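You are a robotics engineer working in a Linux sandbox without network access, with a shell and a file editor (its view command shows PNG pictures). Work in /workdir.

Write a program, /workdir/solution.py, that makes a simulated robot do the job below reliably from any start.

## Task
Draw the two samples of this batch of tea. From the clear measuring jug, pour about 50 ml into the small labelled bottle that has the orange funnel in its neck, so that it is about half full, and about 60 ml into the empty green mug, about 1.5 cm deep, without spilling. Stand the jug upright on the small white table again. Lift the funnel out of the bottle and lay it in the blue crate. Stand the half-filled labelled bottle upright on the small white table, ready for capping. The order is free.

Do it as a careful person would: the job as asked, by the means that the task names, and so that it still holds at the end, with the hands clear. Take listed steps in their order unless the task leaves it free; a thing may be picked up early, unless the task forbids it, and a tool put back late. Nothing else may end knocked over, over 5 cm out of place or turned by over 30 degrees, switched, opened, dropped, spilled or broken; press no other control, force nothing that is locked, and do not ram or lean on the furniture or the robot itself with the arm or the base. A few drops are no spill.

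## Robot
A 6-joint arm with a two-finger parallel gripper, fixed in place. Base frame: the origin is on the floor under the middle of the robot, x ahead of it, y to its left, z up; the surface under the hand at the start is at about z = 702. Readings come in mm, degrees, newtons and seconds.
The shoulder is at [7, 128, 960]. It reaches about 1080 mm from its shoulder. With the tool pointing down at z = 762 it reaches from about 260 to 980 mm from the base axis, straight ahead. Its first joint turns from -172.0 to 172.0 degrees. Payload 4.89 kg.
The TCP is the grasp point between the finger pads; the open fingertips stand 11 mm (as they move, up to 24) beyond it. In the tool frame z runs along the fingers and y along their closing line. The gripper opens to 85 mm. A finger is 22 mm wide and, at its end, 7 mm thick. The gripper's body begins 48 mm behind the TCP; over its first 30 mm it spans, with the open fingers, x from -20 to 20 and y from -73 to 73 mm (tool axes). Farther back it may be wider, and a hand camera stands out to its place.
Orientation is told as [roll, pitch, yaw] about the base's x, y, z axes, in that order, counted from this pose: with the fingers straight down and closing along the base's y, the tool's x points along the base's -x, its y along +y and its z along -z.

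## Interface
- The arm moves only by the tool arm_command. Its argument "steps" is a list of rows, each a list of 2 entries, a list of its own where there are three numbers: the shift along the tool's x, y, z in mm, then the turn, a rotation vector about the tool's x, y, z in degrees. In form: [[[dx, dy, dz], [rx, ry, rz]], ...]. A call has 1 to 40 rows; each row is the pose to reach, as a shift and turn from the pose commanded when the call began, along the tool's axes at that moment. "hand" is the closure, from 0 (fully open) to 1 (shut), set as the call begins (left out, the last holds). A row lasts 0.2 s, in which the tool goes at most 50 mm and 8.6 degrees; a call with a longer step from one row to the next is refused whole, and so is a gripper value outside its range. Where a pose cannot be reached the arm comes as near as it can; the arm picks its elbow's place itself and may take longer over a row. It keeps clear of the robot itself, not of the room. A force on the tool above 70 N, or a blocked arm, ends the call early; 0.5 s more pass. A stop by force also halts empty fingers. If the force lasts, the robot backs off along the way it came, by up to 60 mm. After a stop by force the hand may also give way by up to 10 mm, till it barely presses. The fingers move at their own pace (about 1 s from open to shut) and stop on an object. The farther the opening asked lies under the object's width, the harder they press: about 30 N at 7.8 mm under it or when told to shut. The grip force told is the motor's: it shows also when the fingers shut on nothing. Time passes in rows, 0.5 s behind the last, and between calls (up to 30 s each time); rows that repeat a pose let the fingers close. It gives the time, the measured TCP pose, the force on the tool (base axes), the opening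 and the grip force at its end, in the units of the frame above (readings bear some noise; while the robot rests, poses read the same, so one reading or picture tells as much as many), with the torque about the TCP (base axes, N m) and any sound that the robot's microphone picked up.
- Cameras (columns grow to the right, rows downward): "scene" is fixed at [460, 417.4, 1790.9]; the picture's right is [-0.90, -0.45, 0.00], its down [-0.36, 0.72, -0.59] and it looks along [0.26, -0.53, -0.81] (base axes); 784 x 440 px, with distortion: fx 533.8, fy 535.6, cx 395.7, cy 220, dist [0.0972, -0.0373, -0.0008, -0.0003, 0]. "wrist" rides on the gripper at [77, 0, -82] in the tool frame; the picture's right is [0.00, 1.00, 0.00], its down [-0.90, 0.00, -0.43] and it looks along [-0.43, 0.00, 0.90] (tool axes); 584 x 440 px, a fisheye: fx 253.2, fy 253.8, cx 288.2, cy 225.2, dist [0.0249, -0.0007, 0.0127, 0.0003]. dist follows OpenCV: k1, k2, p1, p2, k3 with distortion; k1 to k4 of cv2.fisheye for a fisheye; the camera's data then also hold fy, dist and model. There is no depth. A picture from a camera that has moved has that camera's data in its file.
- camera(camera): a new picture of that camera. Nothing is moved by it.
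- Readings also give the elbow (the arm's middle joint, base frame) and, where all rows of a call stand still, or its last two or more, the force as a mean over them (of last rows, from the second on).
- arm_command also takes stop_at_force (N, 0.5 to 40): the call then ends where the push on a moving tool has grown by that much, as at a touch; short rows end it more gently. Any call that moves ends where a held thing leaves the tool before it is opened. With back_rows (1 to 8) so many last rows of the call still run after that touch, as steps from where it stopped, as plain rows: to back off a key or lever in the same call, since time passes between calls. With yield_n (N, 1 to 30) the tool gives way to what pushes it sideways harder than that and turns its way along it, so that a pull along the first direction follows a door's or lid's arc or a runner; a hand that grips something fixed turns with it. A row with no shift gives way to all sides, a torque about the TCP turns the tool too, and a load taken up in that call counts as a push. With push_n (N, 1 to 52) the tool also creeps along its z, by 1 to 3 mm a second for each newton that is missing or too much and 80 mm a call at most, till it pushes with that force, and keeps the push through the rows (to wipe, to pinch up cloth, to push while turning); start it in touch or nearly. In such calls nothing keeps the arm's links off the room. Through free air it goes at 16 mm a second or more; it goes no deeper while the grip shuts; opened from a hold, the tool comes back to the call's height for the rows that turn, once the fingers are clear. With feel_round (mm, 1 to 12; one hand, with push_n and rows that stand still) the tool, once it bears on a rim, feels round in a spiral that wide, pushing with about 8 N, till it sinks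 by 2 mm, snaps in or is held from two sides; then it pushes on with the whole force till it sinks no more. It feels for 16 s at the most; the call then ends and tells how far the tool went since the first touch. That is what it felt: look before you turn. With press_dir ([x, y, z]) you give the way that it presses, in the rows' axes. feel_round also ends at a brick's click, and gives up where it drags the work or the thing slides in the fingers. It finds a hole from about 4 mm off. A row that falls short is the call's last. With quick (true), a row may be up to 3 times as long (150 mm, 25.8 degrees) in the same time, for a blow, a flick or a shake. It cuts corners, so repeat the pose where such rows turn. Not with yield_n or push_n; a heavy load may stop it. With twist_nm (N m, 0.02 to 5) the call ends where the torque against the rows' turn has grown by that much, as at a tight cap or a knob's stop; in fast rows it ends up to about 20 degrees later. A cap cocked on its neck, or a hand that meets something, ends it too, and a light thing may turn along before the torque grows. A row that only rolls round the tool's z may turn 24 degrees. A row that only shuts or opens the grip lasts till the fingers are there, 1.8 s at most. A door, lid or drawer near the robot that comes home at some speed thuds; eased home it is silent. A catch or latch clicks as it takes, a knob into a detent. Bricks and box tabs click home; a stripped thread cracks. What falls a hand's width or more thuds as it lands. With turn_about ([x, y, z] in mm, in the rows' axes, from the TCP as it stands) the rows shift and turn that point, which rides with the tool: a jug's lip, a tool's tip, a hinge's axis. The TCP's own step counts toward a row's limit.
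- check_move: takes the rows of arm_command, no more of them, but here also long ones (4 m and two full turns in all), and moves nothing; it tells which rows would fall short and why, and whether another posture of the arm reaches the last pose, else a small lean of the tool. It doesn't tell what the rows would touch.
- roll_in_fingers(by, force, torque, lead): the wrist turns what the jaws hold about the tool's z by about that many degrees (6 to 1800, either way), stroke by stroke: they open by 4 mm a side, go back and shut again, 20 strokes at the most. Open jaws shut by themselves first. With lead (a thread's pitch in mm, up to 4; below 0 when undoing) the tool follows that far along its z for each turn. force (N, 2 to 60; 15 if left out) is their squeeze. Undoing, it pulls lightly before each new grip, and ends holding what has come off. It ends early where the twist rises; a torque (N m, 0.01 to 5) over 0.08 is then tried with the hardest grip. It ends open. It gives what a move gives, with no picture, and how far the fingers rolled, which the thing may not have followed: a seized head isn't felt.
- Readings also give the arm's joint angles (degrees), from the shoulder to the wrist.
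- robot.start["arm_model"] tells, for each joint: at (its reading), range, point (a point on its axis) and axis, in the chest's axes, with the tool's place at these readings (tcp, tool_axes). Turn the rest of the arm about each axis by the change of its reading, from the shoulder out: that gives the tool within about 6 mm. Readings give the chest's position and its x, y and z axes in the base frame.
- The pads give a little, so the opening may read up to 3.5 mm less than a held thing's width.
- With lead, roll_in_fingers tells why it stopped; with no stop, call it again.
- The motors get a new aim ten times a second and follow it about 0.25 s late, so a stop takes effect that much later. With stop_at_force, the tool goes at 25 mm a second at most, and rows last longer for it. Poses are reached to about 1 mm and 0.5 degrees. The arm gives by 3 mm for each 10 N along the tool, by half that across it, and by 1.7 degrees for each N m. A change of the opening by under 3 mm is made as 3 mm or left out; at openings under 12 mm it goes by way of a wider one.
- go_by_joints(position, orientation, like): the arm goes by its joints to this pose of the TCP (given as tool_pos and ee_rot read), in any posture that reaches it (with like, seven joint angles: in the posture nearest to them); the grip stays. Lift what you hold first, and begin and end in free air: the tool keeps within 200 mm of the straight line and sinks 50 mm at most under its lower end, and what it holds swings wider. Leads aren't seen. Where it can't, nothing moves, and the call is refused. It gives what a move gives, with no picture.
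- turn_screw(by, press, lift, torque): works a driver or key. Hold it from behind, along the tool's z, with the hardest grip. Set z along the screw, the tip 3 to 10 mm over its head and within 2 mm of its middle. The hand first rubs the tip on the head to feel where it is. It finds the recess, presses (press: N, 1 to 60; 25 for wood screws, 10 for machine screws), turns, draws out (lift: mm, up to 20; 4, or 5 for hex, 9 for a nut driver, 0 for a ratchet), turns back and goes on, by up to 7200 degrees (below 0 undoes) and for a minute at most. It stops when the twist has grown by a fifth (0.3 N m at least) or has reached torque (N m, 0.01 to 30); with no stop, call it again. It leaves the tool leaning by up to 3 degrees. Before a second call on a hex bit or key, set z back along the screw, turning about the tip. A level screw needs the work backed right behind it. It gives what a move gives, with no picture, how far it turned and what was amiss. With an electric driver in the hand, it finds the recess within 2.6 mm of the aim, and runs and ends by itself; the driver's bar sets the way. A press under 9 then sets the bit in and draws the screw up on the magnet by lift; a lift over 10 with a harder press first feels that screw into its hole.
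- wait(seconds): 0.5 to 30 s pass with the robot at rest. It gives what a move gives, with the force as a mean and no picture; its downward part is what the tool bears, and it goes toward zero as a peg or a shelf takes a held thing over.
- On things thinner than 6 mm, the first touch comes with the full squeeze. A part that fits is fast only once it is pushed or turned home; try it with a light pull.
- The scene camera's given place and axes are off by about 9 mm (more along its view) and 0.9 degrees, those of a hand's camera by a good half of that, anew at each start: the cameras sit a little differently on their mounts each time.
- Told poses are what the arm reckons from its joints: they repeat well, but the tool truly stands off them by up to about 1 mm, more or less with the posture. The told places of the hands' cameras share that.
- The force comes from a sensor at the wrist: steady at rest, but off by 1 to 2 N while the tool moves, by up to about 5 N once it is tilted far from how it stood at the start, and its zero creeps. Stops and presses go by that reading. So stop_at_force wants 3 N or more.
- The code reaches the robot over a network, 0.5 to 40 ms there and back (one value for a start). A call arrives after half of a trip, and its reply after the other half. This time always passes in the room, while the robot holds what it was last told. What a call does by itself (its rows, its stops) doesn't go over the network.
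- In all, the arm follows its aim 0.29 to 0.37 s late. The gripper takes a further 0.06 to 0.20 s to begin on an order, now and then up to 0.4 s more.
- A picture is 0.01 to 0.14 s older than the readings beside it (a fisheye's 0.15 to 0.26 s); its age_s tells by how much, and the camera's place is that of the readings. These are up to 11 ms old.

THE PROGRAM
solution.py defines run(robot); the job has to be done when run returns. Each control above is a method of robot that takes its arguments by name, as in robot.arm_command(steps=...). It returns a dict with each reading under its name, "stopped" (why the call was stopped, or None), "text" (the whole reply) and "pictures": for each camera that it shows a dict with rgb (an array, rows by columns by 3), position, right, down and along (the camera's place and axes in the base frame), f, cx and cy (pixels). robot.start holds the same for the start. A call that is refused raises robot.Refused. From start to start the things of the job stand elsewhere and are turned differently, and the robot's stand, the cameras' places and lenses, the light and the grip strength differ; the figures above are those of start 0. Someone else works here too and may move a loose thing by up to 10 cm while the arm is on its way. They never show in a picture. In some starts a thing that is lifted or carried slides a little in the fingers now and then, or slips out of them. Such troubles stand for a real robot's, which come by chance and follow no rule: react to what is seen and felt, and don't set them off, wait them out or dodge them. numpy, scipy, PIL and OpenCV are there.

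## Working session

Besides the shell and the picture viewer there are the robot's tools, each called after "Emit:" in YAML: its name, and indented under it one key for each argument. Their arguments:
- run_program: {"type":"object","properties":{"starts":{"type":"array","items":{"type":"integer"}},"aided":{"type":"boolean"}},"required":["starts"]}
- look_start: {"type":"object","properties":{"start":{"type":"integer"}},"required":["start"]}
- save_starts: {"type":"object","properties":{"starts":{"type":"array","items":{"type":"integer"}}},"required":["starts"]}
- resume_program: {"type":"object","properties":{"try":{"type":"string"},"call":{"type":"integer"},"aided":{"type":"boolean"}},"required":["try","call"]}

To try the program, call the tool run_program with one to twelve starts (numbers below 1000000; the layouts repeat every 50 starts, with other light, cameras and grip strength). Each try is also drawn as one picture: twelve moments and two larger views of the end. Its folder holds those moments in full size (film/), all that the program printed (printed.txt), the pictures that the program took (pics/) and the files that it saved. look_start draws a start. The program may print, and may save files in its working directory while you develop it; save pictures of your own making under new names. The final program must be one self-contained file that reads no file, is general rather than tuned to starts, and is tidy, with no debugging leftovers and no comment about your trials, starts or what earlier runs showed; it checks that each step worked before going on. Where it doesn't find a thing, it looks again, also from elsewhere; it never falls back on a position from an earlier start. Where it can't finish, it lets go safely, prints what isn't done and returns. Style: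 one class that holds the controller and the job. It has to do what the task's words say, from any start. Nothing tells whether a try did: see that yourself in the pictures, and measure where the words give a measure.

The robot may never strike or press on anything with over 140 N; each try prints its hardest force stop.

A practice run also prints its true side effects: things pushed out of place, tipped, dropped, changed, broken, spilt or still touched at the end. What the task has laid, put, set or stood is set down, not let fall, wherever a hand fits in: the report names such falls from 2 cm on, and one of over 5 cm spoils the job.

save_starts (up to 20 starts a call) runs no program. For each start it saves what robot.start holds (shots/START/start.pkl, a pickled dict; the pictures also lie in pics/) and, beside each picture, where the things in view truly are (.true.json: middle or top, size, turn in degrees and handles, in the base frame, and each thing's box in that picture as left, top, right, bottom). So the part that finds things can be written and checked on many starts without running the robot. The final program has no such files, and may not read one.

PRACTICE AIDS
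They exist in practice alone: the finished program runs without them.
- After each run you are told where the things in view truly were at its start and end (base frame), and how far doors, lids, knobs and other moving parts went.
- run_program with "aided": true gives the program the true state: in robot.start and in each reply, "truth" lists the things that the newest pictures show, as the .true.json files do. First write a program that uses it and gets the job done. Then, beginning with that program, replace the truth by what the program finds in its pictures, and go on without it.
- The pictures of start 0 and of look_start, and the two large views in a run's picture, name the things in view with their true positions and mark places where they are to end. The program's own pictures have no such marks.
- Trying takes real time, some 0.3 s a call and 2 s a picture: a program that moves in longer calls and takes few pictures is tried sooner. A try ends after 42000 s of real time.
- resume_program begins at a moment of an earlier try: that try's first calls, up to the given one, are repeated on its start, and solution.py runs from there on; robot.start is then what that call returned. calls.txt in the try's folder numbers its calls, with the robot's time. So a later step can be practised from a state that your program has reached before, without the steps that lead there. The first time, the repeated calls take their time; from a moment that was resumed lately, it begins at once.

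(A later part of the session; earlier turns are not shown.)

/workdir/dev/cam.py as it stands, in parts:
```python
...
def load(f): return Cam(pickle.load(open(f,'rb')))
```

```bash
cd /workdir && cat src/c_job.py
```

```text
# ---------------------------------------------------------------- the job

GRIP_LEAN, GRIP_PLACE = 35.0, np.array([-63.0, 0.0, 97.0])     # the tool on the handle, in the jug's frame
HAND_POINTS = np.array([(0, y, 15) for y in (-30, 30)] + [(x, y, -50) for x in (-20, 20) for y in (-73, 0, 73)]
                       + [(x, y, z) for x in (-45, 45) for y in (-50, 50) for z in (-110, -170, -240)]
                       + [(100, y, z) for y in (-25, 25) for z in (-65, -110)], float)
JUG_POINTS = np.vstack([circle(39 + z / 12, count=12) + UP * z for z in (0, 40, 80, 120)]
                       + [(JUG_LIP, 0, JUG_HEIGHT), (-92, 0, 87), (-85, 0, 37)])
BENCH_AREA = (np.array([560.0, -130.0]), np.array([380.0, 560.0]))
TABLE_AREA = (np.array([940.0, -50.0]), np.array([240.0, 440.0]))
SURVEY = [((530, -130, 1290), 180, 5), ((500, 40, 1170), 100, 8), ((530, -70, 1170), 25, 8)]
SECOND_SURVEY = [((400, 150, 1120), 60, 10), ((680, 130, 1120), 110, 10), ((450, -330, 1200), 140, 10),
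                 ((420, 200, 1200), 180, 10)]


class TeaSampler:
    """The arm's controller and the job. A step that cannot be done raises RuntimeError."""

    def __init__(self, robot):
        self.robot = robot
        self.read(robot.start)
        self.mount, self.bench = np.zeros(6), BENCH_Z
        self.places = {}                # middles of the mug's and the funnel's rims
        self.crate = self.table = self.jug = None
        self.held = None                # name of what the fingers hold
        self.hold = None                # the held jug's foot and axes in the tool frame
        self.volume = None              # tea in the jug
        self.poured = {MUG.name: 0.0, FUNNEL.name: 0.0}
        self.lag = 0.0                  # ml by which a pour stays behind what its tilt should give

    # ------------------------------------------------------------ moving

    def read(self, reply):
        self.reply = reply
        axes = Rotation.from_euler("xyz", reply["ee_rot"], degrees=True).as_matrix() @ TOOL_DOWN
        self.pose = np.array(reply["tool_pos"], float), axes
        self.width = float(reply["gripper_width"])

    def rows(self, poses):
        position, axes = self.pose
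        return [[((p - position) @ axes).tolist(), turn_between(axes, r).tolist()] for p, r in poses]

    def line(self, start, goal, speed, spin):
        angle = sum(np.linalg.norm(turn_between(a[1], b[1]))
                    for a, b in zip([start] + between(start, goal, (0.25, 0.5, 0.75)), between(start, goal, (0.25, 0.5, 0.75, 1))))
        return between(start, goal, eased(max(np.linalg.norm(goal[0] - start[0]) / speed, angle / spin, 1)))

    def can_reach(self, *poses):
        """Whether the arm can go from where it is through these poses."""
        path = [p for a, b in zip((self.pose,) + poses, poses) for p in between(a, b, (1 / 3, 2 / 3, 1))]
        try:
            reply = self.robot.check_move(steps=self.rows(path))
        except self.robot.Refused:
            return False
        return not re.search(r"row \d", str(reply.get("would fall short", "")))

    def follow(self, poses, **options):
        """Runs through the poses, one a row. Gives the reason of a stop, or None."""
        for part in np.array_split(np.arange(len(poses)), -(-len(poses) // 40)):
            self.read(self.robot.arm_command(steps=self.rows([poses[i] for i in part]), **options))
            if self.reply["stopped"]:
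                return self.reply["stopped"]
        return None

    def travel(self, poses, **options):
        """Follows the poses and makes sure that the tool arrives and keeps what it holds."""
        stop = self.follow(poses, **options)
        self.check_hold()
        if not stop and np.linalg.norm(self.pose[0] - poses[-1][0]) > 3:
            self.rest(0.6)
        if stop or np.linalg.norm(self.pose[0] - poses[-1][0]) > 6:
            raise RuntimeError(f"a move fell short ({stop or 'out of reach'})")

    def move(self, goal, speed=45.0, spin=7.5, **options):
        self.travel(self.line(self.pose, goal, speed, spin), **options)

    def cross(self, goal, height, speed=45.0, spin=7.5):
        """Goes to the goal at no less than that height of the TCP."""
        for pose, target in ((self.pose, self.pose), (goal, goal)):
            if pose[0][2] < height - 5:
                self.move(raised(target, height - pose[0][2]), speed, spin)
        self.move(goal, speed, spin)

    def touch_down(self, goal, force):
        """Lowers what is held through the goal till it bears. Gives the height over the goal at which it did."""
        deepest = raised(goal, -10.0)
        count = int(np.linalg.norm(deepest[0] - self.pose[0]) / 1.5) + 1
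        self.follow(between(self.pose, deepest, np.arange(1, count + 1) / count), stop_at_force=force)
        self.check_hold()
        if self.pose[0][2] < deepest[0][2] + 1.5:
            raise RuntimeError(f"nothing bears the {self.held}")
        return self.pose[0][2] - goal[0][2]

    def grip(self, opening):
        still = [[[0, 0, 0], [0, 0, 0]]] * (3 + int(abs(opening - self.width) / 17))
        self.read(self.robot.arm_command(steps=still, hand=closure(opening)))

    def take(self, name, opening, narrowest, widest):
        self.grip(opening)
        if not narrowest < self.width < widest:
            raise RuntimeError(f"the fingers missed the {name}")
        self.held, self.held_width = name, self.width

    def release(self, opening):
        self.grip(opening)
        self.held = self.hold = None

    def check_hold(self):
        if self.held and (self.width < self.held_width - 4 or self.reply["gripper_force"] < 3):
            name, self.held, self.hold = self.held, None, None
            raise RuntimeError(f"the {name} slipped out of the fingers")

    def rest(self, seconds):
        self.read(self.robot.wait(seconds=seconds))
        self.check_hold()

    # ------------------------------------------------------------ looking

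    def snap(self, settle=0.5):
        self.rest(settle)
        return self.robot.camera(camera="wrist")["pictures"]["wrist"]

    def look(self, settle=0.5):
        return make_view(self.snap(settle), self.mount, self.width)

    def survey(self):
        """Calibrates the camera on the cloth and finds the mug, the funnel and the crate."""
        pictures, fit = [self.robot.start["pictures"]["wrist"]], None
        for places in [SURVEY] + [[place] for place in SECOND_SURVEY]:
            for place in places:
                self.move(camera_pose(*place))
                pictures.append(self.snap())
            fit = fit or calibrate(pictures)
            if fit is None:
                continue
            self.mount, self.bench = fit
            views = [make_view(picture, self.mount) for picture in pictures]
            for vessel in (MUG, FUNNEL):
                self.places[vessel.name] = agreed([s for v in views for s in find_rims(v, vessel, self.bench, *BENCH_AREA)])
            self.crate = find_crate(views, self.bench, *BENCH_AREA)
            if self.crate and all(place is not None for place in self.places.values()):
                return
        raise RuntimeError("the mug, the funnel and the crate were not all found")

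    def survey_table(self):
        for place in ((720, -40, 1330), (700, 80, 1280), (720, -180, 1280)):
            self.move(camera_pose(place, 20, 32))
            self.table = find_table(self.look(), self.bench + TABLE_HEIGHT, *TABLE_AREA)
            if self.table:
                return
        raise RuntimeError("the white table was not found")

    def clearance(self, points, but=None):
        """The least gap between these points and the things of the job."""
        flat, z = points[:, :2], points[:, 2] - self.bench
        gaps = [z * 2]
        for vessel in (MUG, FUNNEL):
            if vessel.name != but and self.places.get(vessel.name) is not None:
                out = np.linalg.norm(flat - self.places[vessel.name][:2], axis=1) - vessel.profile[-1, 0]
                gaps.append(np.maximum(out, z - vessel.profile[0, 1]))
        if but != "crate":
            out = np.abs((flat - self.crate.middle[:2]) @ turn([0, 0, self.crate.heading])[:2, :2]) - CRATE_HALF
            gaps.append(np.maximum(out.max(1), z - CRATE_HEIGHT))
        if but != "table":
            low, high = self.table.outline.min(0), self.table.outline.max(0)
            gaps.append(np.maximum(low[0] - 10 - flat[:, 0], z - TABLE_HEIGHT - JUG_HEIGHT))
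        return float(np.min(gaps))

    def room_for(self, poses, but=None):
        body = HAND_POINTS if self.hold is None else np.vstack([HAND_POINTS, self.hold[0] + JUG_POINTS @ self.hold[1].T])
        return self.clearance(np.vstack([position + body @ axes.T for position, axes in poses]), but)

    # ------------------------------------------------------------ the jug

    def over_jug(self, foot, height):
        """A pose that looks down into a jug standing there."""
        heading = arm_heading(foot) + 16
        return camera_pose(foot - way(heading) * 75 + UP * height, heading, GRIP_LEAN)

    def find_jug(self):
        """Searches along the white table, then takes a close look."""
        z = self.bench + TABLE_HEIGHT
        low, high = self.table.outline.min(0), self.table.outline.max(0)
        posts = [np.array([low[0] + 100, y, z]) for y in np.linspace(high[1] - 90, low[1] + 90, 3)]
        for post in ([self.jug.foot] if self.jug else []) + posts:
            self.move(self.over_jug(post, 345))
            foot = find_tea(self.look(), post, 190)
            for height in (270, 285, 262):
                if foot is None:
                    break
                self.move(self.over_jug(foot, height))
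                view = self.look()
                seen, foot = foot, find_tea(view, foot, 120)
                heading = None if foot is None or apart(foot, seen) > 25 else find_spout(view, foot)
                if heading is not None:
                    self.jug = SimpleNamespace(foot=foot, heading=heading)
                    return
        raise RuntimeError("the jug was not found")

    def handle_pose(self, short=0.0):
        axes = jug_axes(self.jug.heading)
        return self.jug.foot + axes @ (GRIP_PLACE - [short, 0, 0]), tool_axes(self.jug.heading, GRIP_LEAN)

    def turn_jug(self):
        """Turns the jug on its foot by a pinch on the rim, so that the handle comes round clear of the other things."""
        foot, heading = self.jug.foot, self.jug.heading
        crowd = bearing(self.table.outline.mean(0) - foot[:2]) + 180
        wanted = (arm_heading(foot) + 18 - crowd) % 360 - (heading - crowd) % 360
        strokes = np.ceil(abs(wanted) / 105)
        near = bearing(FIRST_JOINT - foot)

        def pinch(angle):
            axes = tool_axes(angle - 90, 0) @ turn([-np.degrees(JUG_TAPER), 0, 0])
            return foot + way(angle) * (JUG_RIM - 2.5) + UP * (JUG_HEIGHT - 6), axes

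        for by in (wanted / strokes, wanted / (strokes + 1), wanted / (strokes + 3)):
            first = min((heading + side * off for side in (-1, 1) for off in range(50, 135, 5)),
                        key=lambda a: abs(wrap(a + by / 2 - near)))
            arc = [pinch(first + by * share) for share in eased(abs(by) / 5)]
            if self.can_reach(raised(pinch(first), 55), pinch(first), arc[len(arc) // 2], arc[-1], raised(arc[-1], 55)):
                break
        else:
            raise RuntimeError("the jug's rim is out of reach")
        self.move(raised(pinch(first), 55), hand=closure(30))
        seen = find_tea(self.look(), foot, 120)
        if seen is not None and apart(seen, foot) > 6:
            return
        self.move(pinch(first), 12)
        self.grip(0)
        self.travel(arc)
        self.grip(30)
        self.move(raised(self.pose, 55), 20, hand=closure(30))
        self.grip(85)

    def take_jug(self):
        for _ in range(8):
            self.find_jug()
            ready = drawn_back(self.handle_pose(9), 65)
            if not (0 < wrap(self.jug.heading - arm_heading(ready[0])) < 45 and self.can_reach(ready, self.handle_pose())):
                self.turn_jug()
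                continue
            self.move(ready, hand=closure(48))
            view = self.look()
            foot = find_tea(view, self.jug.foot, 30)
            if foot is not None and apart(foot, self.jug.foot) < 5:
                break
            self.move(raised(self.pose, 40), hand=0.0)
        else:
            raise RuntimeError("the jug's handle could not be brought in reach")
        self.move(self.handle_pose(9), 15)
        self.grip(29)
        self.move(self.handle_pose(), 3)
        self.take("jug", 0, 18, 27)
        position, axes = self.pose
        upright = jug_axes(self.jug.heading)
        self.hold = upright @ -(GRIP_PLACE - [2, 0, 0]) @ axes, axes.T @ upright
        self.jug.foot = position + axes @ self.hold[0]
        self.move(raised(self.pose, 22), 6)
        self.move(self.porch(), 22)

    def carry_pose(self, lip, heading, tilt=0.0):
        """The tool's pose that brings the held jug's lip there."""
        foot, axes = self.hold
        tool = jug_axes(heading, tilt) @ axes.T
        return lip - tool @ (foot + axes @ [JUG_LIP, 0, JUG_HEIGHT]), tool

    def stand_pose(self, foot, heading):
        return self.carry_pose(foot + way(heading) * JUG_LIP + UP * JUG_HEIGHT, heading)

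    def porch(self):
        """The held jug just off the table's front, a little higher than its top."""
        back = (self.jug.foot[0] - self.table.outline[:, 0].min() + 100) / way(self.jug.heading)[0]
        return self.stand_pose(self.jug.foot - way(self.jug.heading) * back + UP * 22, self.jug.heading)

    def carry(self, goal):
        self.move(goal, 22, 4)

    def gauge(self, view):
        """Takes from the picture how the jug sits in the hand, and masks it. Gives the tea in it, if that shows."""
        position, axes = self.pose
        jug = find_held_jug(view, position + axes @ self.hold[0], axes @ self.hold[1])
        if jug:
            self.hold = (jug.foot - position) @ axes, axes.T @ jug.axes
        hide(view, position + (self.hold[0] + JUG_POINTS[:-2] * [1.05, 1.05, 1] @ self.hold[1].T) @ axes.T)
        return jug.volume if jug else None

    def pour_path(self, vessel, heading, tilts, extra=0.0):
        """Poses that keep the lip over the vessel, as low as each tilt allows."""
        lip = self.places[vessel.name] - way(heading) * vessel.back
        heights = [max(lip_height(vessel.profile, tilt, vessel.back), vessel.profile[0, 1] + 27) for tilt in tilts]
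        return [self.carry_pose(at_height(lip, self.bench + z), heading, tilt)
                for z, tilt in zip(np.add(heights, extra), tilts)]

    def way_in(self, vessel, heading, tilt):
        """From upright, high over the vessel, down to that tilt."""
        shares = np.r_[0, eased(max(tilt / 3, 8))]
        top = self.carry_height() - lip_height(vessel.profile, 0, vessel.back) - self.bench
        return self.pour_path(vessel, heading, shares * tilt, (1 - shares) * top)

    def carry_height(self):
        return self.bench + FUNNEL_PROFILE[0, 1] + JUG_HEIGHT + 30

    def side_poses(self, vessel, heading):
        """The jug upright beside the vessel, where the camera sees both; those with room first."""
        place = self.places[vessel.name]
        side = 0.66 * (self.carry_height() + 88 - place[2])
        poses = [self.carry_pose(at_height(place + way(heading) * 80 + way(heading + s) * side, self.carry_height()), heading)
                 for s in (-90, 90)]
        return sorted((p for p in poses if self.room_for([p]) > 15), key=lambda p: apart(p[0], self.pose[0]))

    def pour_heading(self, vessel):
        """The heading with the most room for the jug and the hand that the arm can pour from."""
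        first, last = brim_tilt(self.volume) - 7, brim_tilt(self.volume - vessel.sample) + 5
        options = []
        for off in range(25, 200, 10):
            heading = arm_heading(self.places[vessel.name]) + off
            path = self.way_in(vessel, heading, first) + self.pour_path(vessel, heading, [(first + last) / 2, last])
            room = self.room_for(path, but=vessel.name)
            if room > 6:
                options.append((min(room, 35) - abs(off - 55) / 10, heading, path))
        for _, heading, path in sorted(options, key=lambda option: -option[0]):
            if self.can_reach(path[0], path[-3], path[-1]):
                return heading
        raise RuntimeError(f"there is no room to pour into the {vessel.name}")

    def sight(self, vessel):
        """Finds the vessel anew with the jug in hand."""
        heading = self.pour_heading(vessel)
        for turned in (0, 45, -30, 90):
            for pose in self.side_poses(vessel, heading + turned):
                if self.can_reach(pose):
                    self.carry(pose)
                    view = self.look(1.0)
                    self.volume = self.gauge(view) or self.volume
                    found = find_rims(view, vessel, self.bench, self.places[vessel.name], 130)
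                    if found:
                        self.places[vessel.name] = max(found, key=lambda s: s[0])[1]
                        return
        raise RuntimeError(f"the {vessel.name} is not to be seen")

    def measure(self):
        """The tea in the upright jug, once it has come to rest."""
        for shift in ((0, 0, 0), (-30, -40, 0), (-30, 40, 20)):
            if any(shift):
                self.carry((self.pose[0] + shift, self.pose[1]))
            volume = self.gauge(self.look(1.5))
            if volume is not None:
                return volume
        raise RuntimeError("the tea in the jug cannot be measured")

    def pour_once(self, vessel, amount):
        """One brisk pour, as a trickle would run down the jug's wall. False if the vessel wasn't under the lip."""
        heading = self.pour_heading(vessel)
        first = brim_tilt(self.volume) - 7
        way_in = self.way_in(vessel, heading, first)
        self.carry(way_in[0])
        self.travel(way_in[1:])
        view = self.look(0.7)
        self.gauge(view)
        place = self.places[vessel.name]
        seen, share = fit_rim(view, vessel, place, (8, 4, 2))
        there = share > 0.6 and apart(seen, place) < 10
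        self.note("pre", vessel.name, (seen - place)[:2], share)
        if there:
            self.places[vessel.name] = seen
            last = brim_tilt(self.volume - amount - 40 - self.lag)
            forth = np.linspace(first, last, int(np.ceil((last - first) / 4)) + 1)[1:]
            back = np.linspace(last, first - 2, int(np.ceil((last - first + 2) / 7.5)) + 1)[1:]
            self.travel(self.pour_path(vessel, heading, np.r_[first, first, forth, [last] * 6, back]))
            self.rest(1.0)
        self.travel(self.way_in(vessel, heading, first - 2)[-2::-1])
        if there:
            left = self.measure()
            self.note("poured", vessel.name, amount, self.volume, first, last, heading, self.volume - left)
            self.poured[vessel.name] += self.volume - left
            self.lag += float(np.clip(0.7 * (amount - (self.volume - left)), -10, 10))
            self.volume = left
        return there

    def pour(self, vessel):
        for _ in range(4):
            missing = vessel.sample - self.poured[vessel.name]
            if missing < 7:
                return
            self.sight(vessel)
            self.pour_once(vessel, missing)
        if vessel.sample - self.poured[vessel.name] >= 7:
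            raise RuntimeError(f"too little tea went into the {vessel.name}")

    def put_jug_back(self):
        porch = self.porch()
        self.carry((porch[0] - way(self.jug.heading) * 30, porch[1]))
        self.gauge(self.look())
        goal = self.stand_pose(self.jug.foot, self.jug.heading)
        self.carry(raised(goal, 22))
        self.move(raised(goal, 7), 5)
        self.note("jug down", self.touch_down(goal, 4.0))
        self.release(45)
        self.move(drawn_back((self.pose[0] - way(self.jug.heading) * 5, self.pose[1]), 75), 20)
        self.grip(85)
        if find_tea(self.look(), self.jug.foot, 30) is None:
            self.find_jug()

    def draw_samples(self):
        self.take_jug()
        self.volume = self.measure()
        self.pour(MUG)
        self.pour(FUNNEL)
        self.put_jug_back()

    # ------------------------------------------------------------ the funnel and the bottle

    def above_bench(self, place, height, lean):
        """A pose with the camera looking down on the place from that height over it."""
        for off in (100, 160, 40):
            heading = arm_heading(place) + off
            pose = camera_pose(place - way(heading) * height * np.tan(np.radians(lean - 14)) + UP * height, heading, lean)
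            if self.room_for([pose]) > 15 and self.can_reach(pose):
                return pose
        raise RuntimeError("no view from above is in reach")

    def leave_table(self):
        self.move((np.array([self.table.outline[:, 0].min() - 150, self.pose[0][1], self.pose[0][2] + 30]), self.pose[1]))

    def take_funnel(self):
        for height in (230, 330, 230, 230):
            place = self.places[FUNNEL.name]
            self.move(self.above_bench(place, height, 14))
            found = find_rims(self.look(), FUNNEL, self.bench, place, 130)
            if not found:
                continue
            self.places[FUNNEL.name] = max(found, key=lambda s: s[0])[1]
            if apart(self.places[FUNNEL.name], place) > 25:
                continue
            place = self.places[FUNNEL.name]
            grips = [(place - UP, tool_axes(arm_heading(place) + off, -28)) for off in (180, 150, 210, 120, 240)]
            grip = next((g for g in grips if self.room_for([g], but=FUNNEL.name) > 15
                         and self.can_reach(drawn_back(g, 70), g)), None)
            if grip is None:
                break
            self.move(drawn_back(grip, 70))
            seen, share = fit_rim(self.look(), FUNNEL, place)
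            self.note("funnel", (seen - place)[:2], share)
            if share > 0.5 and apart(seen, place) < 4:
                self.move(grip, 15)
                self.take("funnel", 70, 66, 80)
                self.move(raised(self.pose, 75), 12)
                return
        raise RuntimeError("the funnel could not be gripped")

    def lay_funnel(self):
        def lying(heading):
            height = CRATE_FLOOR + FUNNEL_RIM * np.sin(np.radians(FUNNEL_LYING))
            return at_height(self.crate.middle - way(heading) * 8, self.bench + height), tool_axes(heading, FUNNEL_LYING - 28)

        goals = [lying(self.crate.heading + side + off) for off in (0, 20, -20, 40, -40) for side in (90, -90)]
        goal = next((g for g in goals if self.can_reach(raised(g, 190), g)), None)
        if goal is None:
            raise RuntimeError("the crate is out of reach")
        self.move(raised(goal, 190))
        self.look()
        self.move(raised(goal, 12), 25)
        self.note("funnel down", self.touch_down(goal, 3.0))
        self.look()
        self.release(85)
        self.move(raised(drawn_back(self.pose, 40), 150), 25)
        self.look()

    def stand_bottle(self):
        foot = at_height(self.places.pop(FUNNEL.name), self.bench)
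        grips = [(foot + UP * 76, tool_axes(arm_heading(foot) + off, 25)) for off in range(30, 200, 15)]
        grips.sort(key=lambda g: -min(self.room_for([g]), 30))
        grip = next(g for g in grips if self.can_reach(drawn_back(g, 110), g))
        heading = tool_heading(grip)
        self.move(camera_pose(foot - way(heading) * 170 + UP * 290, heading, 45))
        self.look()
        self.move(drawn_back(grip, 110), hand=closure(66))
        self.look()
        self.move(grip, 20)
        self.take("bottle", 30, 33, 43)
        self.look()
        z = self.bench + TABLE_HEIGHT
        self.move(raised(self.pose, 130), 20)
        middle = self.table.places[np.argmax(np.minimum(self.table.room, 45) - self.table.places[:, 0] / 50)]
        heading = arm_heading(middle) + 20
        self.move((at_height(middle - way(heading) * 220, z + 76 + 130), tool_axes(heading, 25)), 30, 5)
        self.look()
        goal = middle + UP * 76, tool_axes(heading, 25)
        self.move(raised(goal, 60), 30)
        self.move(raised(goal, 7), 15)
        self.note("bottle down", middle, self.touch_down(goal, 3.0))
        self.release(62)
        self.move(drawn_back(self.pose, 110), 20)
        self.look()

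    def note(self, *items):
        print(self.reply["clock"], *[np.round(i, 1) if not isinstance(i, str) else i for i in items])

    def run(self):
        self.survey()
        self.survey_table()
        self.draw_samples()
        self.leave_table()
        self.take_funnel()
        self.lay_funnel()
        self.stand_bottle()


def closure(opening):
    return float(np.clip(1 - opening / 85.0, 0, 1))


def run(robot):
    TeaSampler(robot).run()
```

```bash
cd /workdir && cat dev/dbg.py dev/x_second.py dev/off.py dev/t8.py dev/show.py dev/kin.py dev/tab.py; python3 dev/tab.py; ls runs
```

```text
_held = find_held_jug
def find_held_jug(*a):
    j = _held(*a); print('  held', None if j is None else (*j.dbg, j.volume and round(j.volume, 1))); return j
_fj = TeaSampler.find_jug
def _fj2(self):
    _fj(self); self.note('jug', self.jug.foot, self.jug.heading, np.array(DBG[-1]) * 1000)
TeaSampler.find_jug = _fj2
_sv = TeaSampler.survey
def _sv2(self):
    _sv(self); self.note('survey', self.mount, self.bench, self.places['mug'][:2], self.places['funnel'][:2], self.crate.middle[:2], self.crate.heading)
    print(self.robot.check_move(steps=[[[0,0,10],[0,0,0]]])['text'])
TeaSampler.survey = _sv2
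_tr = TeaSampler.travel
def _tr2(self, poses, **o):
    try: _tr(self, poses, **o)
    finally:
        e = np.linalg.norm(self.pose[0] - poses[-1][0]); a = np.linalg.norm(turn_between(self.pose[1], poses[-1][1]))
        if e > 2 or a > 0.8: self.note('  off', self.pose[0] - poses[-1][0], a, str(self.reply['stopped']))
TeaSampler.travel = _tr2


def run(robot):
    s = TeaSampler(robot); s.survey(); s.survey_table()
    s.find_jug()
    if abs(wrap(s.jug.heading)) > 90:
        s.take_jug(); s.measure(); s.put_jug_back()
    s.leave_table(); s.take_funnel(); s.note('width', s.width, s.reply['gripper_force']); s.lay_funnel(); s.stand_bottle()
import sys,pickle,glob,time,json
exec(open('/workdir/src/a_head.py').read()+open('/workdir/src/b_find.py').read())
np.set_printoptions(precision=1,suppress=True)
L=lambda f:pickle.load(open(f,'rb'))
def pic(f):
    p=json.load(open(f.replace('.png','.json'))); p['rgb']=cv2.imread(f)[:,:,::-1].copy(); return p
def pics(run): return sorted(glob.glob(f'/workdir/runs/{run}/pics/*wrist.png'))
def mount(run):
    t=open(f'/workdir/runs/{run}/printed.txt').read(); m=re.search(r'survey \[([^\]]*)\]',t); return np.array(m.group(1).split(),float)
def tr(p,n):
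    for t in p['truth']:
        if t['name']==n: return t
exec(open('/workdir/dev/off.py').read())
M=L('/workdir/dev/mounts.pkl'); o=''
for d in sorted(M):
    v=make_view(L(d+'/jug2.pkl'),M[d]); k=find_tea(v,at_height([930,-30],949),(160,350))
    x,s=fit_curve(v,-paleness(v),lambda x:tea_shore(at_height(x,949),np.eye(3),x[2],np.arange(0.,360,4)),[k[0],k[1],72],(6,3,2),usable=lambda P:through_mouth(v,P,k,np.eye(3)))
    o+=f' {d[-4:]}:{x[2]:.1f}'
print(o)
r='014_start2'; m=mount(r); ims=[]
for n,T,sg in (('056',(570,-50,702),1),('060',(570,-50,702),1),('079',(852,-232,949),-1)):
    v=make_view(pic(f'/workdir/runs/{r}/pics/{n}_wrist.png'),m); T=np.array(T,float); t=time.time()
    k=find_bottle(v,T+[20,10,0],110,sg*np.log(paleness(v)+15)); print(n,None if k is None else k-T,np.round(DBG[-1],2).tolist(),time.time()-t)
    im=cv2.resize(v.rgb[:,:,::-1],None,fx=5,fy=5,interpolation=cv2.INTER_CUBIC)
    for z,rr in ((1,18.5),(88,19.5),(108,13.5)):
        for p in project(v,T+circle(rr,count=16)+UP*z): cv2.circle(im,tuple(int(a) for a in (p*5+2).round()),1,(0,255,255),-1)
    c=(project(v,T+UP*60)*5).astype(int); ims.append(im[c[1]-280:c[1]+280,c[0]-220:c[0]+220])
cv2.imwrite('/workdir/pics/a.png',np.hstack(ims))
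import sys,pickle,cv2,numpy as np
# show.py out scale cols crop(x0,y0,x1,y1|-) files
out=sys.argv[1]; sc=float(sys.argv[2]); cols=int(sys.argv[3]); crop=sys.argv[4]
ims=[]
for f in sys.argv[5:]:
    im=pickle.load(open(f,'rb'))['rgb'][:,:,::-1].copy() if f.endswith('pkl') else cv2.imread(f)
    if crop!='-':
        x0,y0,x1,y1=map(int,crop.split(',')); im=im[y0:y1,x0:x1]
    im=cv2.resize(im,None,fx=sc,fy=sc,interpolation=cv2.INTER_CUBIC)
    cv2.putText(im,'/'.join(f.split('/')[-3:])[-28:],(3,14),0,0.45,(0,255,255),1); ims.append(im)
h=max(i.shape[0] for i in ims); w=max(i.shape[1] for i in ims)
ims=[cv2.copyMakeBorder(i,0,h-i.shape[0],0,w-i.shape[1],0) for i in ims]
while len(ims)%cols: ims.append(ims[0]*0)
cv2.imwrite(out,np.vstack([np.hstack(ims[i:i+cols]) for i in range(0,len(ims),cols)]))
import numpy as np, pickle
from scipy.spatial.transform import Rotation as Rot
m=pickle.load(open('/workdir/shots/0/start.pkl','rb'))['arm_model']
I=[0,1,3,4,5,6]; AT=np.array(m['at'])[I]; PT=np.array(m['point'])[I]+[0,0,960]; AX=np.array(m['axis'])[I]; AX/=np.linalg.norm(AX,axis=1)[:,None]; RG=np.array(m['range'])[I]
TP=np.array(m['tcp'])+[0,0,960]; TR=np.array(m['tool_axes']).T
def fk(q):
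    R=np.eye(3); t=np.zeros(3); ps=[]; ax=[]
    for i in range(6):
        ps.append(R@PT[i]+t); ax.append(R@AX[i])
        Q=Rot.from_rotvec(AX[i]*np.radians(q[i]-AT[i])).as_matrix()
        t=t+R@(PT[i]-Q@PT[i]); R=R@Q
    return R@TP+t,R@TR,np.array(ps),np.array(ax)
def ik(p,R,q=None):
    q=np.array([0,20,70,100,90,0.]) if q is None else np.array(q,float)
    for it in range(80):
        a,B,ps,ax=fk(q); e=np.r_[p-a,200*Rot.from_matrix(R@B.T).as_rotvec()]
        if np.linalg.norm(e)<.2: break
        J=np.vstack([np.cross(ax,a-ps).T,200*ax.T]); d=np.degrees(np.linalg.solve(J.T@J+100*np.eye(6),J.T@e))
        q+=d*min(1,20/np.abs(d).max()); q[2]=max(q[2],2)
    q[5]=(q[5]+180)%360-180
    return q,np.linalg.norm(e)
import json,pickle,glob,os
for s in sorted(int(x) for x in os.listdir('shots')):
    d=pickle.load(open(f'shots/{s}/start.pkl','rb'))
    T={}
    for c in ('scene','wrist'):
        for t in json.load(open(f'shots/{s}/pics/000_{c}.true.json'))['things']: T[t['name']]=t
    f=lambda n:(str([int(v) for v in T[n].get('centre',T[n].get('top'))])+' '+str(int(T[n]['yaw']))) if n in T else '-'
    print(s,'jug',f('measuring jug'),'bot',f('labelled sample bottle'),'mug',f('tasting mug'),'tab',f('white lap table'),'crate',f('crate'),'cam',d['pictures']['scene']['position'].round(),'tool',[int(v) for v in d['tool_pos']], d['chest position'])
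0 jug [907, 81, 1009] 10 bot [570, -100, 756] -90 mug [439, 35, 749] 146 tab [965, -100, 949] -90 crate [503, -442, 714] 62 cam [ 460.  417. 1791.] tool [384, 278, 1209] [-0.0, -0.1, 960.0]
1 jug [907, 81, 1009] 10 bot [570, -100, 756] -90 mug [349, -39, 749] 109 tab [965, -100, 949] -90 crate [526, -325, 714] -86 cam [  674. -1011.  1952.] tool [446, -159, 1263] [-0.1, 0.1, 960.0]
2 jug [907, 131, 1009] 10 bot [570, -50, 756] -90 mug [306, 158, 749] 54 tab [965, -50, 949] -90 crate [368, -170, 714] 70 cam [ 140.  537. 1616.] tool [376, -343, 1213] [-0.2, -0.0, 960.0]
3 jug [907, 81, 1009] 10 bot [570, -100, 756] -90 mug [534, 55, 749] -72 tab [965, -100, 949] -90 crate [304, -443, 714] 102 cam [ 621.  832. 1838.] tool [275, -346, 1176] [-0.0, -0.1, 959.9]
4 jug [907, 181, 1009] 10 bot [570, 0, 756] -90 mug [534, 163, 749] 46 tab [965, 0, 949] -90 crate [450, -351, 714] -74 cam [ 674.  602. 1604.] tool [458, -27, 1222] [-0.0, -0.0, 960.1]
5 jug [879, 186, 1009] 180 bot [570, 0, 756] -90 mug [406, 217, 749] -74 tab [965, 0, 949] -90 crate [584, -262, 714] 19 cam [ 260. -866. 1926.] tool [446, -158, 1243] [0.1, 0.2, 960.1]
6 jug [907, 181, 1009] 10 bot [570, 0, 756] -90 mug [555, 220, 749] -96 tab [965, 0, 949] -90 crate [399, -191, 714] 95 cam [ 819. -718. 1622.] tool [482, -113, 1228] [-0.0, -0.1, 960.0]
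7 jug [907, 131, 1009] 10 bot [570, -50, 756] -90 mug [742, 187, 749] -170 tab [965, -50, 949] -90 crate [556, -428, 714] 56 cam [ 791.  429. 1761.] tool [343, 181, 1204] [0.2, 0.1, 960.0]
8 jug [957, 81, 1009] 10 bot [620, -100, 756] -90 mug [727, 108, 749] -169 tab [1015, -100, 949] -90 crate [358, -302, 714] -53 cam [ 883. -767. 1721.] tool [548, -184, 1192] [-0.1, 0.1, 959.9]
9 jug [907, 131, 1009] 10 bot [570, -50, 756] -90 mug [465, 150, 749] -29 tab [965, -50, 949] -90 crate [391, -375, 714] -69 cam [ 651.  637. 2047.] tool [557, 63, 1184] [0.1, -0.1, 960.0]
10 jug [907, 131, 1009] 10 bot [570, -50, 756] -90 mug [403, 71, 749] 124 tab [965, -50, 949] -90 crate [565, -410, 714] 50 cam [ 577. -922. 1605.] tool [411, 146, 1187] [-0.1, -0.2, 960.1]
11 jug [907, 181, 1009] 10 bot [570, 0, 756] -90 mug [594, 233, 749] 81 tab - crate [601, -214, 714] -98 cam [ 577.  714. 1462.] tool [469, 70, 1257] [-0.0, -0.0, 960.1]
12 jug [907, 181, 1009] 10 bot [570, 0, 756] -90 mug [612, 223, 749] 107 tab [965, 0, 949] -90 crate [442, -379, 714] -22 cam [ 583. -760. 1710.] tool [520, -130, 1223] [0.0, 0.0, 960.0]
13 jug [907, 81, 1009] 10 bot [570, -100, 756] -90 mug [382, 0, 749] 85 tab [965, -100, 949] -90 crate [374, -508, 714] 74 cam [ 649.  590. 1488.] tool [472, 37, 1253] [-0.2, 0.1, 960.0]
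14 jug [957, 181, 1009] 10 bot [620, 0, 756] -90 mug [645, 186, 749] -135 tab [1015, 0, 949] -90 crate [519, -469, 714] 30 cam [ 516. -727. 1772.] tool [490, 126, 1223] [0.0, 0.0, 960.0]
15 jug [957, 81, 1009] 10 bot [620, -100, 756] -90 mug [751, 100, 749] 29 tab [1015, -100, 949] -90 crate [388, -208, 714] -163 cam [ 867.  722. 1518.] tool [434, -352, 1213] [0.1, -0.3, 960.0]
16 jug [957, 131, 1009] 10 bot [620, -50, 756] -90 mug [350, 87, 749] -120 tab [1015, -50, 949] -90 crate [639, -324, 714] 159 cam [ 576.  467. 1779.] tool [461, -108, 1272] [0.1, -0.1, 960.0]
17 jug [874, 146, 1009] 179 bot [570, -50, 756] -90 mug [342, -18, 749] -108 tab [965, -50, 949] -90 crate [515, -359, 714] 7 cam [ 679.  452. 1726.] tool [452, 143, 1257] [-0.0, -0.0, 959.9]
18 jug [957, 81, 1009] 10 bot [620, -100, 756] -90 mug [456, 96, 749] 117 tab [1015, -100, 949] -90 crate [541, -478, 714] -179 cam [  809. -1009.  2033.] tool [465, 88, 1262] [-0.0, 0.0, 960.1]
19 jug [907, 131, 1009] 10 bot [570, -50, 756] -90 mug [327, 112, 749] -50 tab [965, -50, 949] -90 crate [362, -390, 714] -74 cam [ 787. -782. 1718.] tool [498, 255, 1177] [-0.2, 0.1, 959.9]
20 jug [907, 131, 1009] 10 bot [570, -50, 756] -90 mug [634, 166, 749] 131 tab [965, -50, 949] -90 crate [372, -187, 714] -84 cam [ 640. -794. 1625.] tool [384, -277, 1269] [0.0, -0.1, 959.9]
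21 jug [957, 131, 1009] 10 bot [620, -50, 756] -90 mug [452, -37, 749] 84 tab [1015, -50, 949] -90 crate [462, -313, 714] -19 cam [ 779. -979. 1952.] tool [433, -192, 1272] [0.1, -0.0, 960.2]
22 jug [957, 131, 1009] 10 bot [620, -50, 756] -90 mug [417, 71, 749] -64 tab [1015, -50, 949] -90 crate [413, -244, 714] -73 cam [ 984. -746. 1629.] tool [474, 17, 1275] [0.1, 0.0, 960.2]
23 jug [907, 181, 1009] 10 bot [570, 0, 756] -90 mug [571, 159, 749] -112 tab [965, 0, 949] -90 crate [417, -318, 714] -158 cam [ 913. -628. 1739.] tool [488, 275, 1175] [0.1, 0.0, 960.1]
24 jug [907, 131, 1009] 10 bot [570, -50, 756] -90 mug [616, 79, 749] 134 tab [965, -50, 949] -90 crate [403, -271, 714] -62 cam [ 437. -938. 1971.] tool [431, -358, 1240] [0.1, -0.0, 959.9]
25 jug [909, 132, 1009] -179 bot [570, -50, 756] -90 mug [478, 154, 749] 64 tab [965, -50, 949] -90 crate [384, -206, 714] -99 cam [ 800.  669. 1618.] tool [530, -184, 1206] [0.3, 0.0, 960.0]
26 jug [957, 181, 1009] 10 bot [620, 0, 756] -90 mug [763, 78, 749] 114 tab [1015, 0, 949] -90 crate [473, -390, 714] -107 cam [ 864.  607. 2061.] tool [455, -283, 1213] [0.0, 0.1, 960.1]
27 jug [907, 131, 1009] 10 bot [570, -50, 756] -90 mug [421, -38, 749] 171 tab [956, -51, 932] -90 crate [428, -396, 714] 139 cam [ 676. -787. 1722.] tool [612, 1, 1169] [0.0, 0.1, 960.1]
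28 jug [907, 131, 1009] 10 bot [570, -50, 756] -90 mug [550, 170, 749] -149 tab - crate [598, -301, 714] 44 cam [ 590.  649. 1465.] tool [464, -96, 1277] [-0.1, -0.2, 960.1]
29 jug [907, 81, 1009] 10 bot [570, -100, 756] -90 mug [347, 8, 749] -174 tab - crate [317, -290, 714] -149 cam [ 847.  626. 1564.] tool [478, -291, 1224] [0.1, 0.1, 959.8]
30 jug [907, 131, 1009] 10 bot [570, -50, 756] -90 mug [578, 183, 749] 10 tab [965, -50, 949] -90 crate [544, -364, 714] 134 cam [ 845. -694. 1703.] tool [460, 63, 1202] [0.1, 0.1, 960.0]
31 jug [907, 81, 1009] 10 bot [570, -100, 756] -90 mug [619, 32, 749] 171 tab [965, -100, 949] -90 crate [424, -560, 714] -92 cam [ 829. -925. 1688.] tool [474, -8, 1273] [-0.1, -0.0, 959.9]
32 jug [907, 131, 1009] 10 bot [570, -50, 756] -90 mug [367, 120, 749] 81 tab [965, -50, 949] -90 crate [297, -325, 714] 91 cam [  996. -1129.  1787.] tool [425, 117, 1198] [0.2, 0.1, 960.2]
33 jug [907, 131, 1009] 10 bot [570, -50, 756] -90 mug [282, 93, 749] 159 tab [965, -50, 949] -90 crate [365, -384, 714] -96 cam [ 689.  613. 1593.] tool [526, -191, 1197] [-0.1, -0.1, 960.2]
34 jug [907, 181, 1009] 10 bot [570, 0, 756] -90 mug [620, 147, 749] -141 tab [965, 0, 949] -90 crate [408, -340, 714] -53 cam [ 602. -750. 1720.] tool [504, -244, 1204] [0.1, -0.0, 960.2]
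35 jug [907, 131, 1009] 10 bot [570, -50, 756] -90 mug [381, 171, 749] -1 tab [965, -50, 949] -90 crate [294, -349, 714] 141 cam [ -10. -995. 1867.] tool [528, 98, 1230] [0.1, -0.2, 960.1]
36 jug [957, 81, 1009] 10 bot [620, -100, 756] -90 mug [825, 91, 749] -45 tab [1015, -100, 949] -90 crate [594, -545, 714] -5 cam [ 898. -788. 1744.] tool [420, -325, 1251] [0.0, -0.2, 959.9]
37 jug [907, 131, 1009] 10 bot [570, -50, 756] -90 mug [527, 66, 749] -99 tab [965, -50, 949] -90 crate [578, -430, 714] 70 cam [ 770. -874. 1602.] tool [438, 118, 1219] [-0.0, 0.2, 959.9]
38 jug [907, 131, 1009] 10 bot [570, -50, 756] -90 mug [703, 143, 749] 112 tab [965, -50, 949] -90 crate [528, -395, 714] -112 cam [ 386. -812. 1732.] tool [319, 220, 1267] [0.0, -0.1, 960.0]
39 jug [907, 81, 1009] 10 bot [570, -100, 756] -90 mug [507, 123, 749] 62 tab [965, -100, 949] -90 crate [422, -375, 714] 5 cam [ 568. -798. 1672.] tool [489, -18, 1243] [-0.0, 0.1, 960.0]
002_start1
004_start0
004_start17
005_start4
005_start5
006_start0
007_start0
008_start0
009_start3
010_start0
011_start0
011_start1
011_start2
011_start9
012_start1038
012_start11
012_start15
012_start17
012_start25
012_start26
012_start27
012_start33
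012_start36
012_start5
012_start7
012_start8
013_start0
013_start17
014_start17
014_start2
```

View /workdir/start0/pics/000_scene.png

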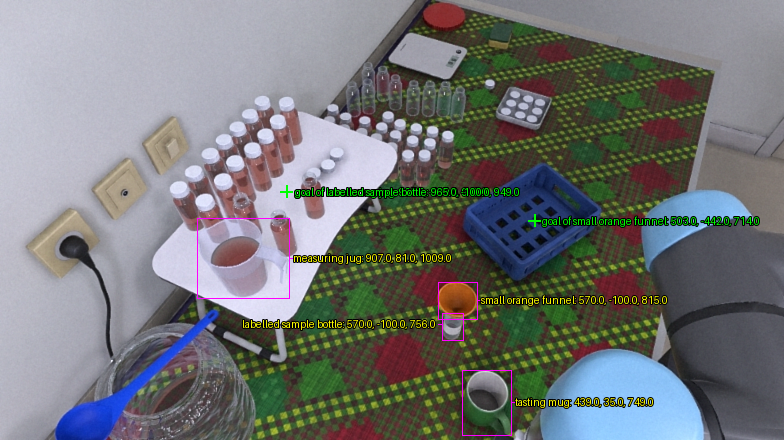

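```bash
cd /workdir && ls runs/014_start2 runs/014_start2/pics | head -60; cat runs/014_start2/printed.txt; python3 dev/show.py pics/a.png 0.8 3 - $(ls runs/014_start2/pics/*wrist.png | tail -12)
```

```text
runs/014_start2:
calls.txt
film
film.png
pics
printed.txt
solution.py

runs/014_start2/pics:
000_scene.json
000_scene.png
000_wrist.json
000_wrist.png
003_wrist.json
003_wrist.png
007_wrist.json
007_wrist.png
011_wrist.json
011_wrist.png
016_wrist.json
016_wrist.png
019_wrist.json
019_wrist.png
023_wrist.json
023_wrist.png
029_wrist.json
029_wrist.png
034_wrist.json
034_wrist.png
042_wrist.json
042_wrist.png
047_wrist.json
047_wrist.png
052_wrist.json
052_wrist.png
056_wrist.json
056_wrist.png
060_wrist.json
060_wrist.png
065_wrist.json
065_wrist.png
070_wrist.json
070_wrist.png
079_wrist.json
079_wrist.png
12.6 survey [ 0.8 -3.6  0.6 -0.  -0.3 -0.4] 702.0 [295.5 144.1] [570.9 -50.7] [ 370. -170.] 69.0
every row is in reach
24.8 jug [922.6 132.8 949. ] 9.8 [17.8  1.6]
36.0 funnel [1.4 0.3] 1.0
42.6 width 72.8 5.6
51.8 funnel down 3.2
61.0   off [-0.5  1.   0.6] 1.0 None
63.7   off [ 0.1 -0.9  1.8] 1.2 None
84.2   off [-0.4 -1.6 -1.2] 0.5 None
88.6 bottle down [ 852. -232.  949.] -0.4
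```

View /workdir/pics/a.png

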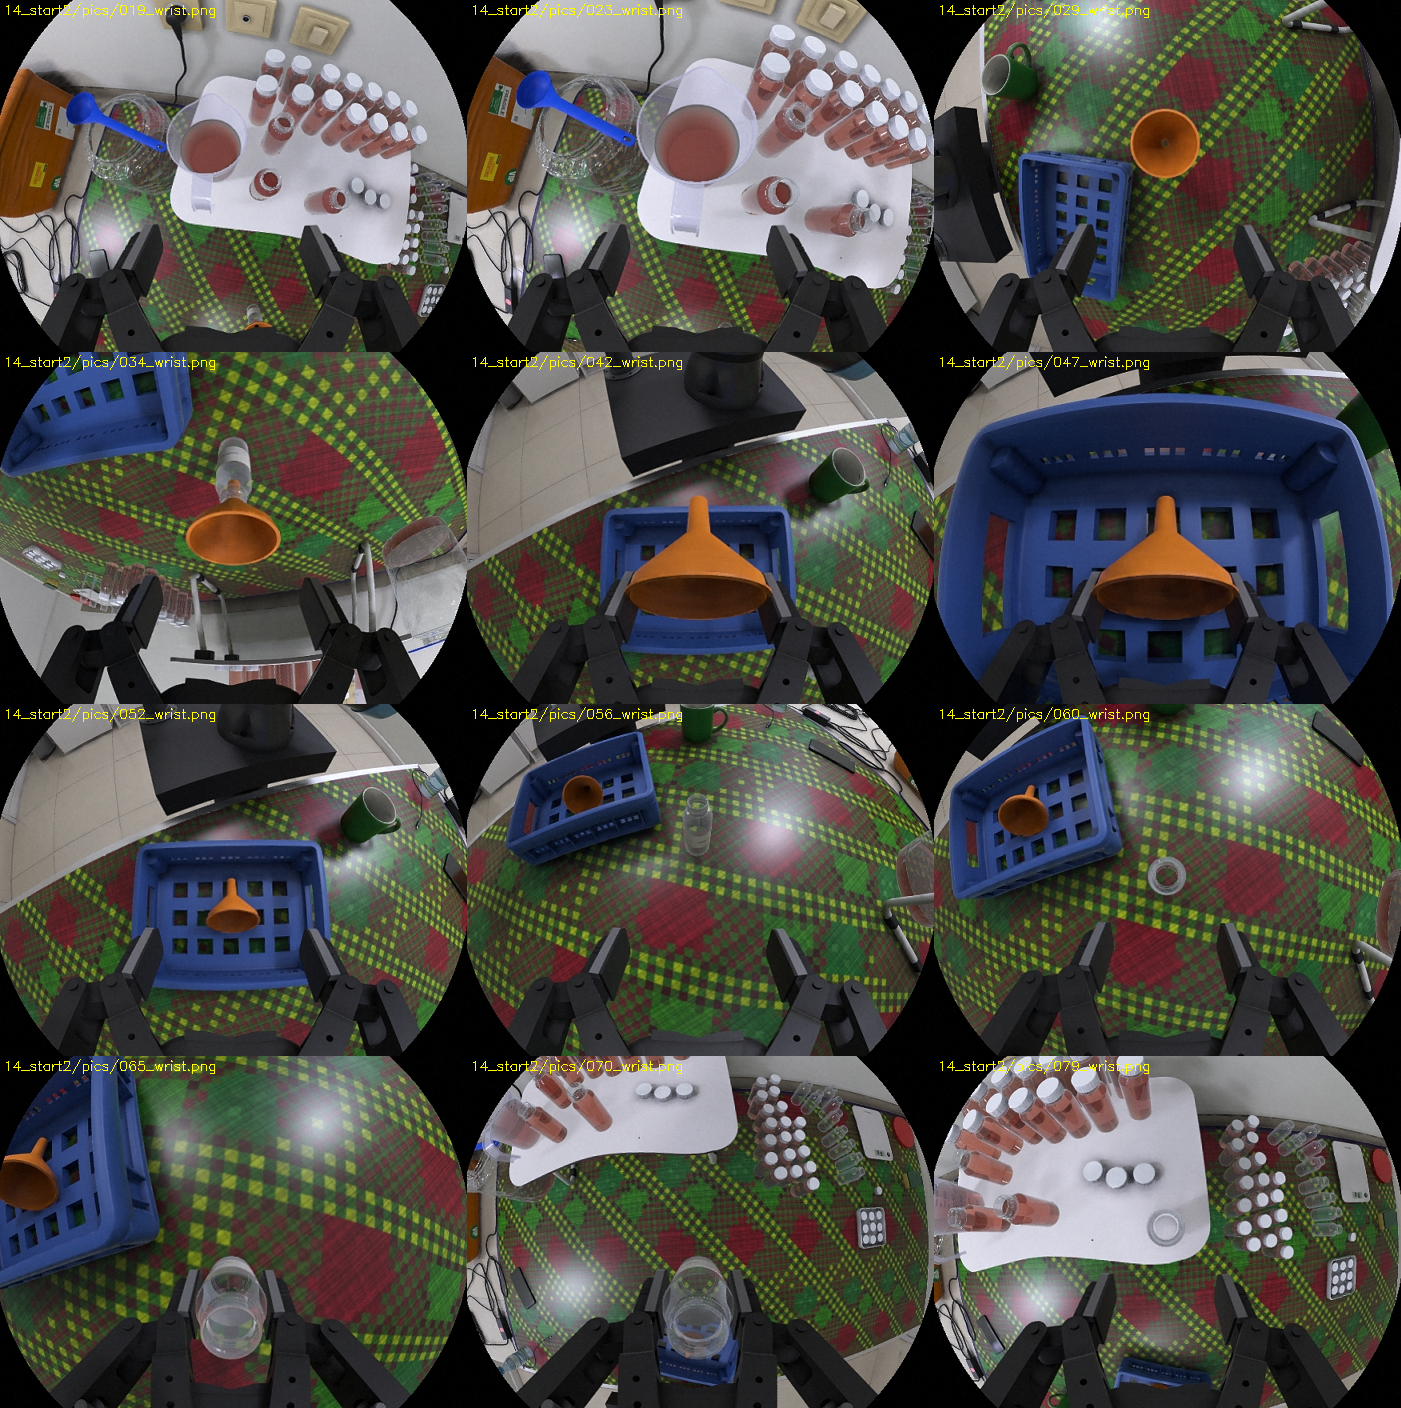

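```bash
cd /workdir && cat runs/013_start0/printed.txt | head -40; python3 dev/show.py pics/a.png 0.7 4 - $(ls runs/013_start0/pics/*wrist.png | tail -n +8 | head -12); python3 -c "
import json
for t in json.load(open('shots/0/pics/000_scene.true.json'))['things']: print(t)"
```

```text
13.1 survey [-2.8  5.4  5.3  0.1 -0.  -0.2] 702.0 [454.5  25.4] [570.7 -99.8] [ 505. -435.] 63.0
every row is in reach
25.2 jug [921.2  83.8 949. ] 10.0 [18.7  3.4]
  held (array([-1.8, -0.3,  1.7,  0. , -0.7]), 0.78, 0.98, np.float64(372.6))
  held (array([ 0.5, -0.3,  0.2, -0.1, -0.1]), 0.88, 1.0, np.float64(369.4))
  held (array([-0.3,  0.1, -0.3, -0.2,  0.1]), 0.92, 0.65, np.float64(356.8))
55.3 pre mug [ 0.5 -0.3] 1.0
  held (array([ 0.3, -0. ,  0.3,  0.2,  0.1]), 0.87, 1.0, np.float64(315.7))
66.1 poured mug 60.0 372.6 32.5 49.0 39.0 56.9
  held (array([-0.1, -0.2, -0.3,  0.1, -0.2]), 0.9, 1.0, np.float64(316.0))
  held (array([-0.4,  0.2, -0.4, -0. ,  0.2]), 0.91, 0.71, np.float64(302.1))
78.0 pre funnel [-0.   0.2] 1.0
  held (array([ 0.5, -0. ,  0.3, -0.2, -0.1]), 0.89, 1.0, np.float64(267.3))
89.0 poured funnel 50.0 315.7 38.4 53.0 29.0 48.4
  held (array([-0.2, -0. ,  0.1,  0. ,  0.1]), 0.78, 1.0, np.float64(268.9))
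101.5 jug down 1.1
119.5 funnel [0.8 1.2] 0.4
129.2 funnel [1.9 0.1] 0.2
138.9 funnel [0.6 1.7] 0.4
148.4 funnel [1.4 1.3] 0.2
Traceback (most recent call last):
  File "solution.py", line 1028, in run
    TeaSampler(robot).run()
    ~~~~~~~~~~~~~~~~~~~~~^^
  File "solution.py", line 1018, in run
    self.take_funnel()
    ~~~~~~~~~~~~~~~~^^
  File "solution.py", line 963, in take_funnel
    raise RuntimeError("the funnel could not be gripped")
RuntimeError: the funnel could not be gripped
{'name': 'measuring jug', 'centre': [907.0, 81.0, 1009.0], 'size': [149.0, 98.0, 120.0], 'yaw': 10.0, 'tilt': 0, 'foot_top_z': [949.0, 1069.0], 'handles': [[839.0, 69.0, 1021.0]], 'box': [197, 218, 289, 298]}
{'name': 'labelled sample bottle', 'centre': [570.0, -100.0, 756.0], 'size': [39.0, 39.0, 108.0], 'yaw': -90.0, 'tilt': 0, 'foot_top_z': [702.0, 810.0], 'box': [442, 313, 463, 340]}
{'name': 'tasting mug', 'centre': [439.0, 35.0, 749.0], 'size': [116.0, 78.0, 95.0], 'yaw': 146.0, 'tilt': 0, 'foot_top_z': [702.0, 797.0], 'handles': [[395.0, 65.0, 757.0]], 'box': [462, 370, 511, 435]}
{'name': 'white lap table', 'top': [965.0, -100.0, 949.0], 'size': [450.0, 260.0], 'yaw': -90.0}
{'name': 'small orange funnel', 'centre': [570.0, -100.0, 815.0], 'size': [75.0, 75.0, 74.0], 'yaw': -90.0, 'tilt': 0, 'foot_top_z': [778.0, 853.0], 'box': [438, 282, 477, 319]}
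{'name': 'crate', 'top': [503.0, -442.0, 714.0], 'size': [232.0, 162.0], 'yaw': 62.0}
{'name': 'blue bottle cap', 'centre': [256.0, 474.0, 862.0], 'size': [31.0, 31.0, 12.0], 'yaw': -70.0, 'tilt': 0, 'foot_top_z': [856.0, 868.0]}
```

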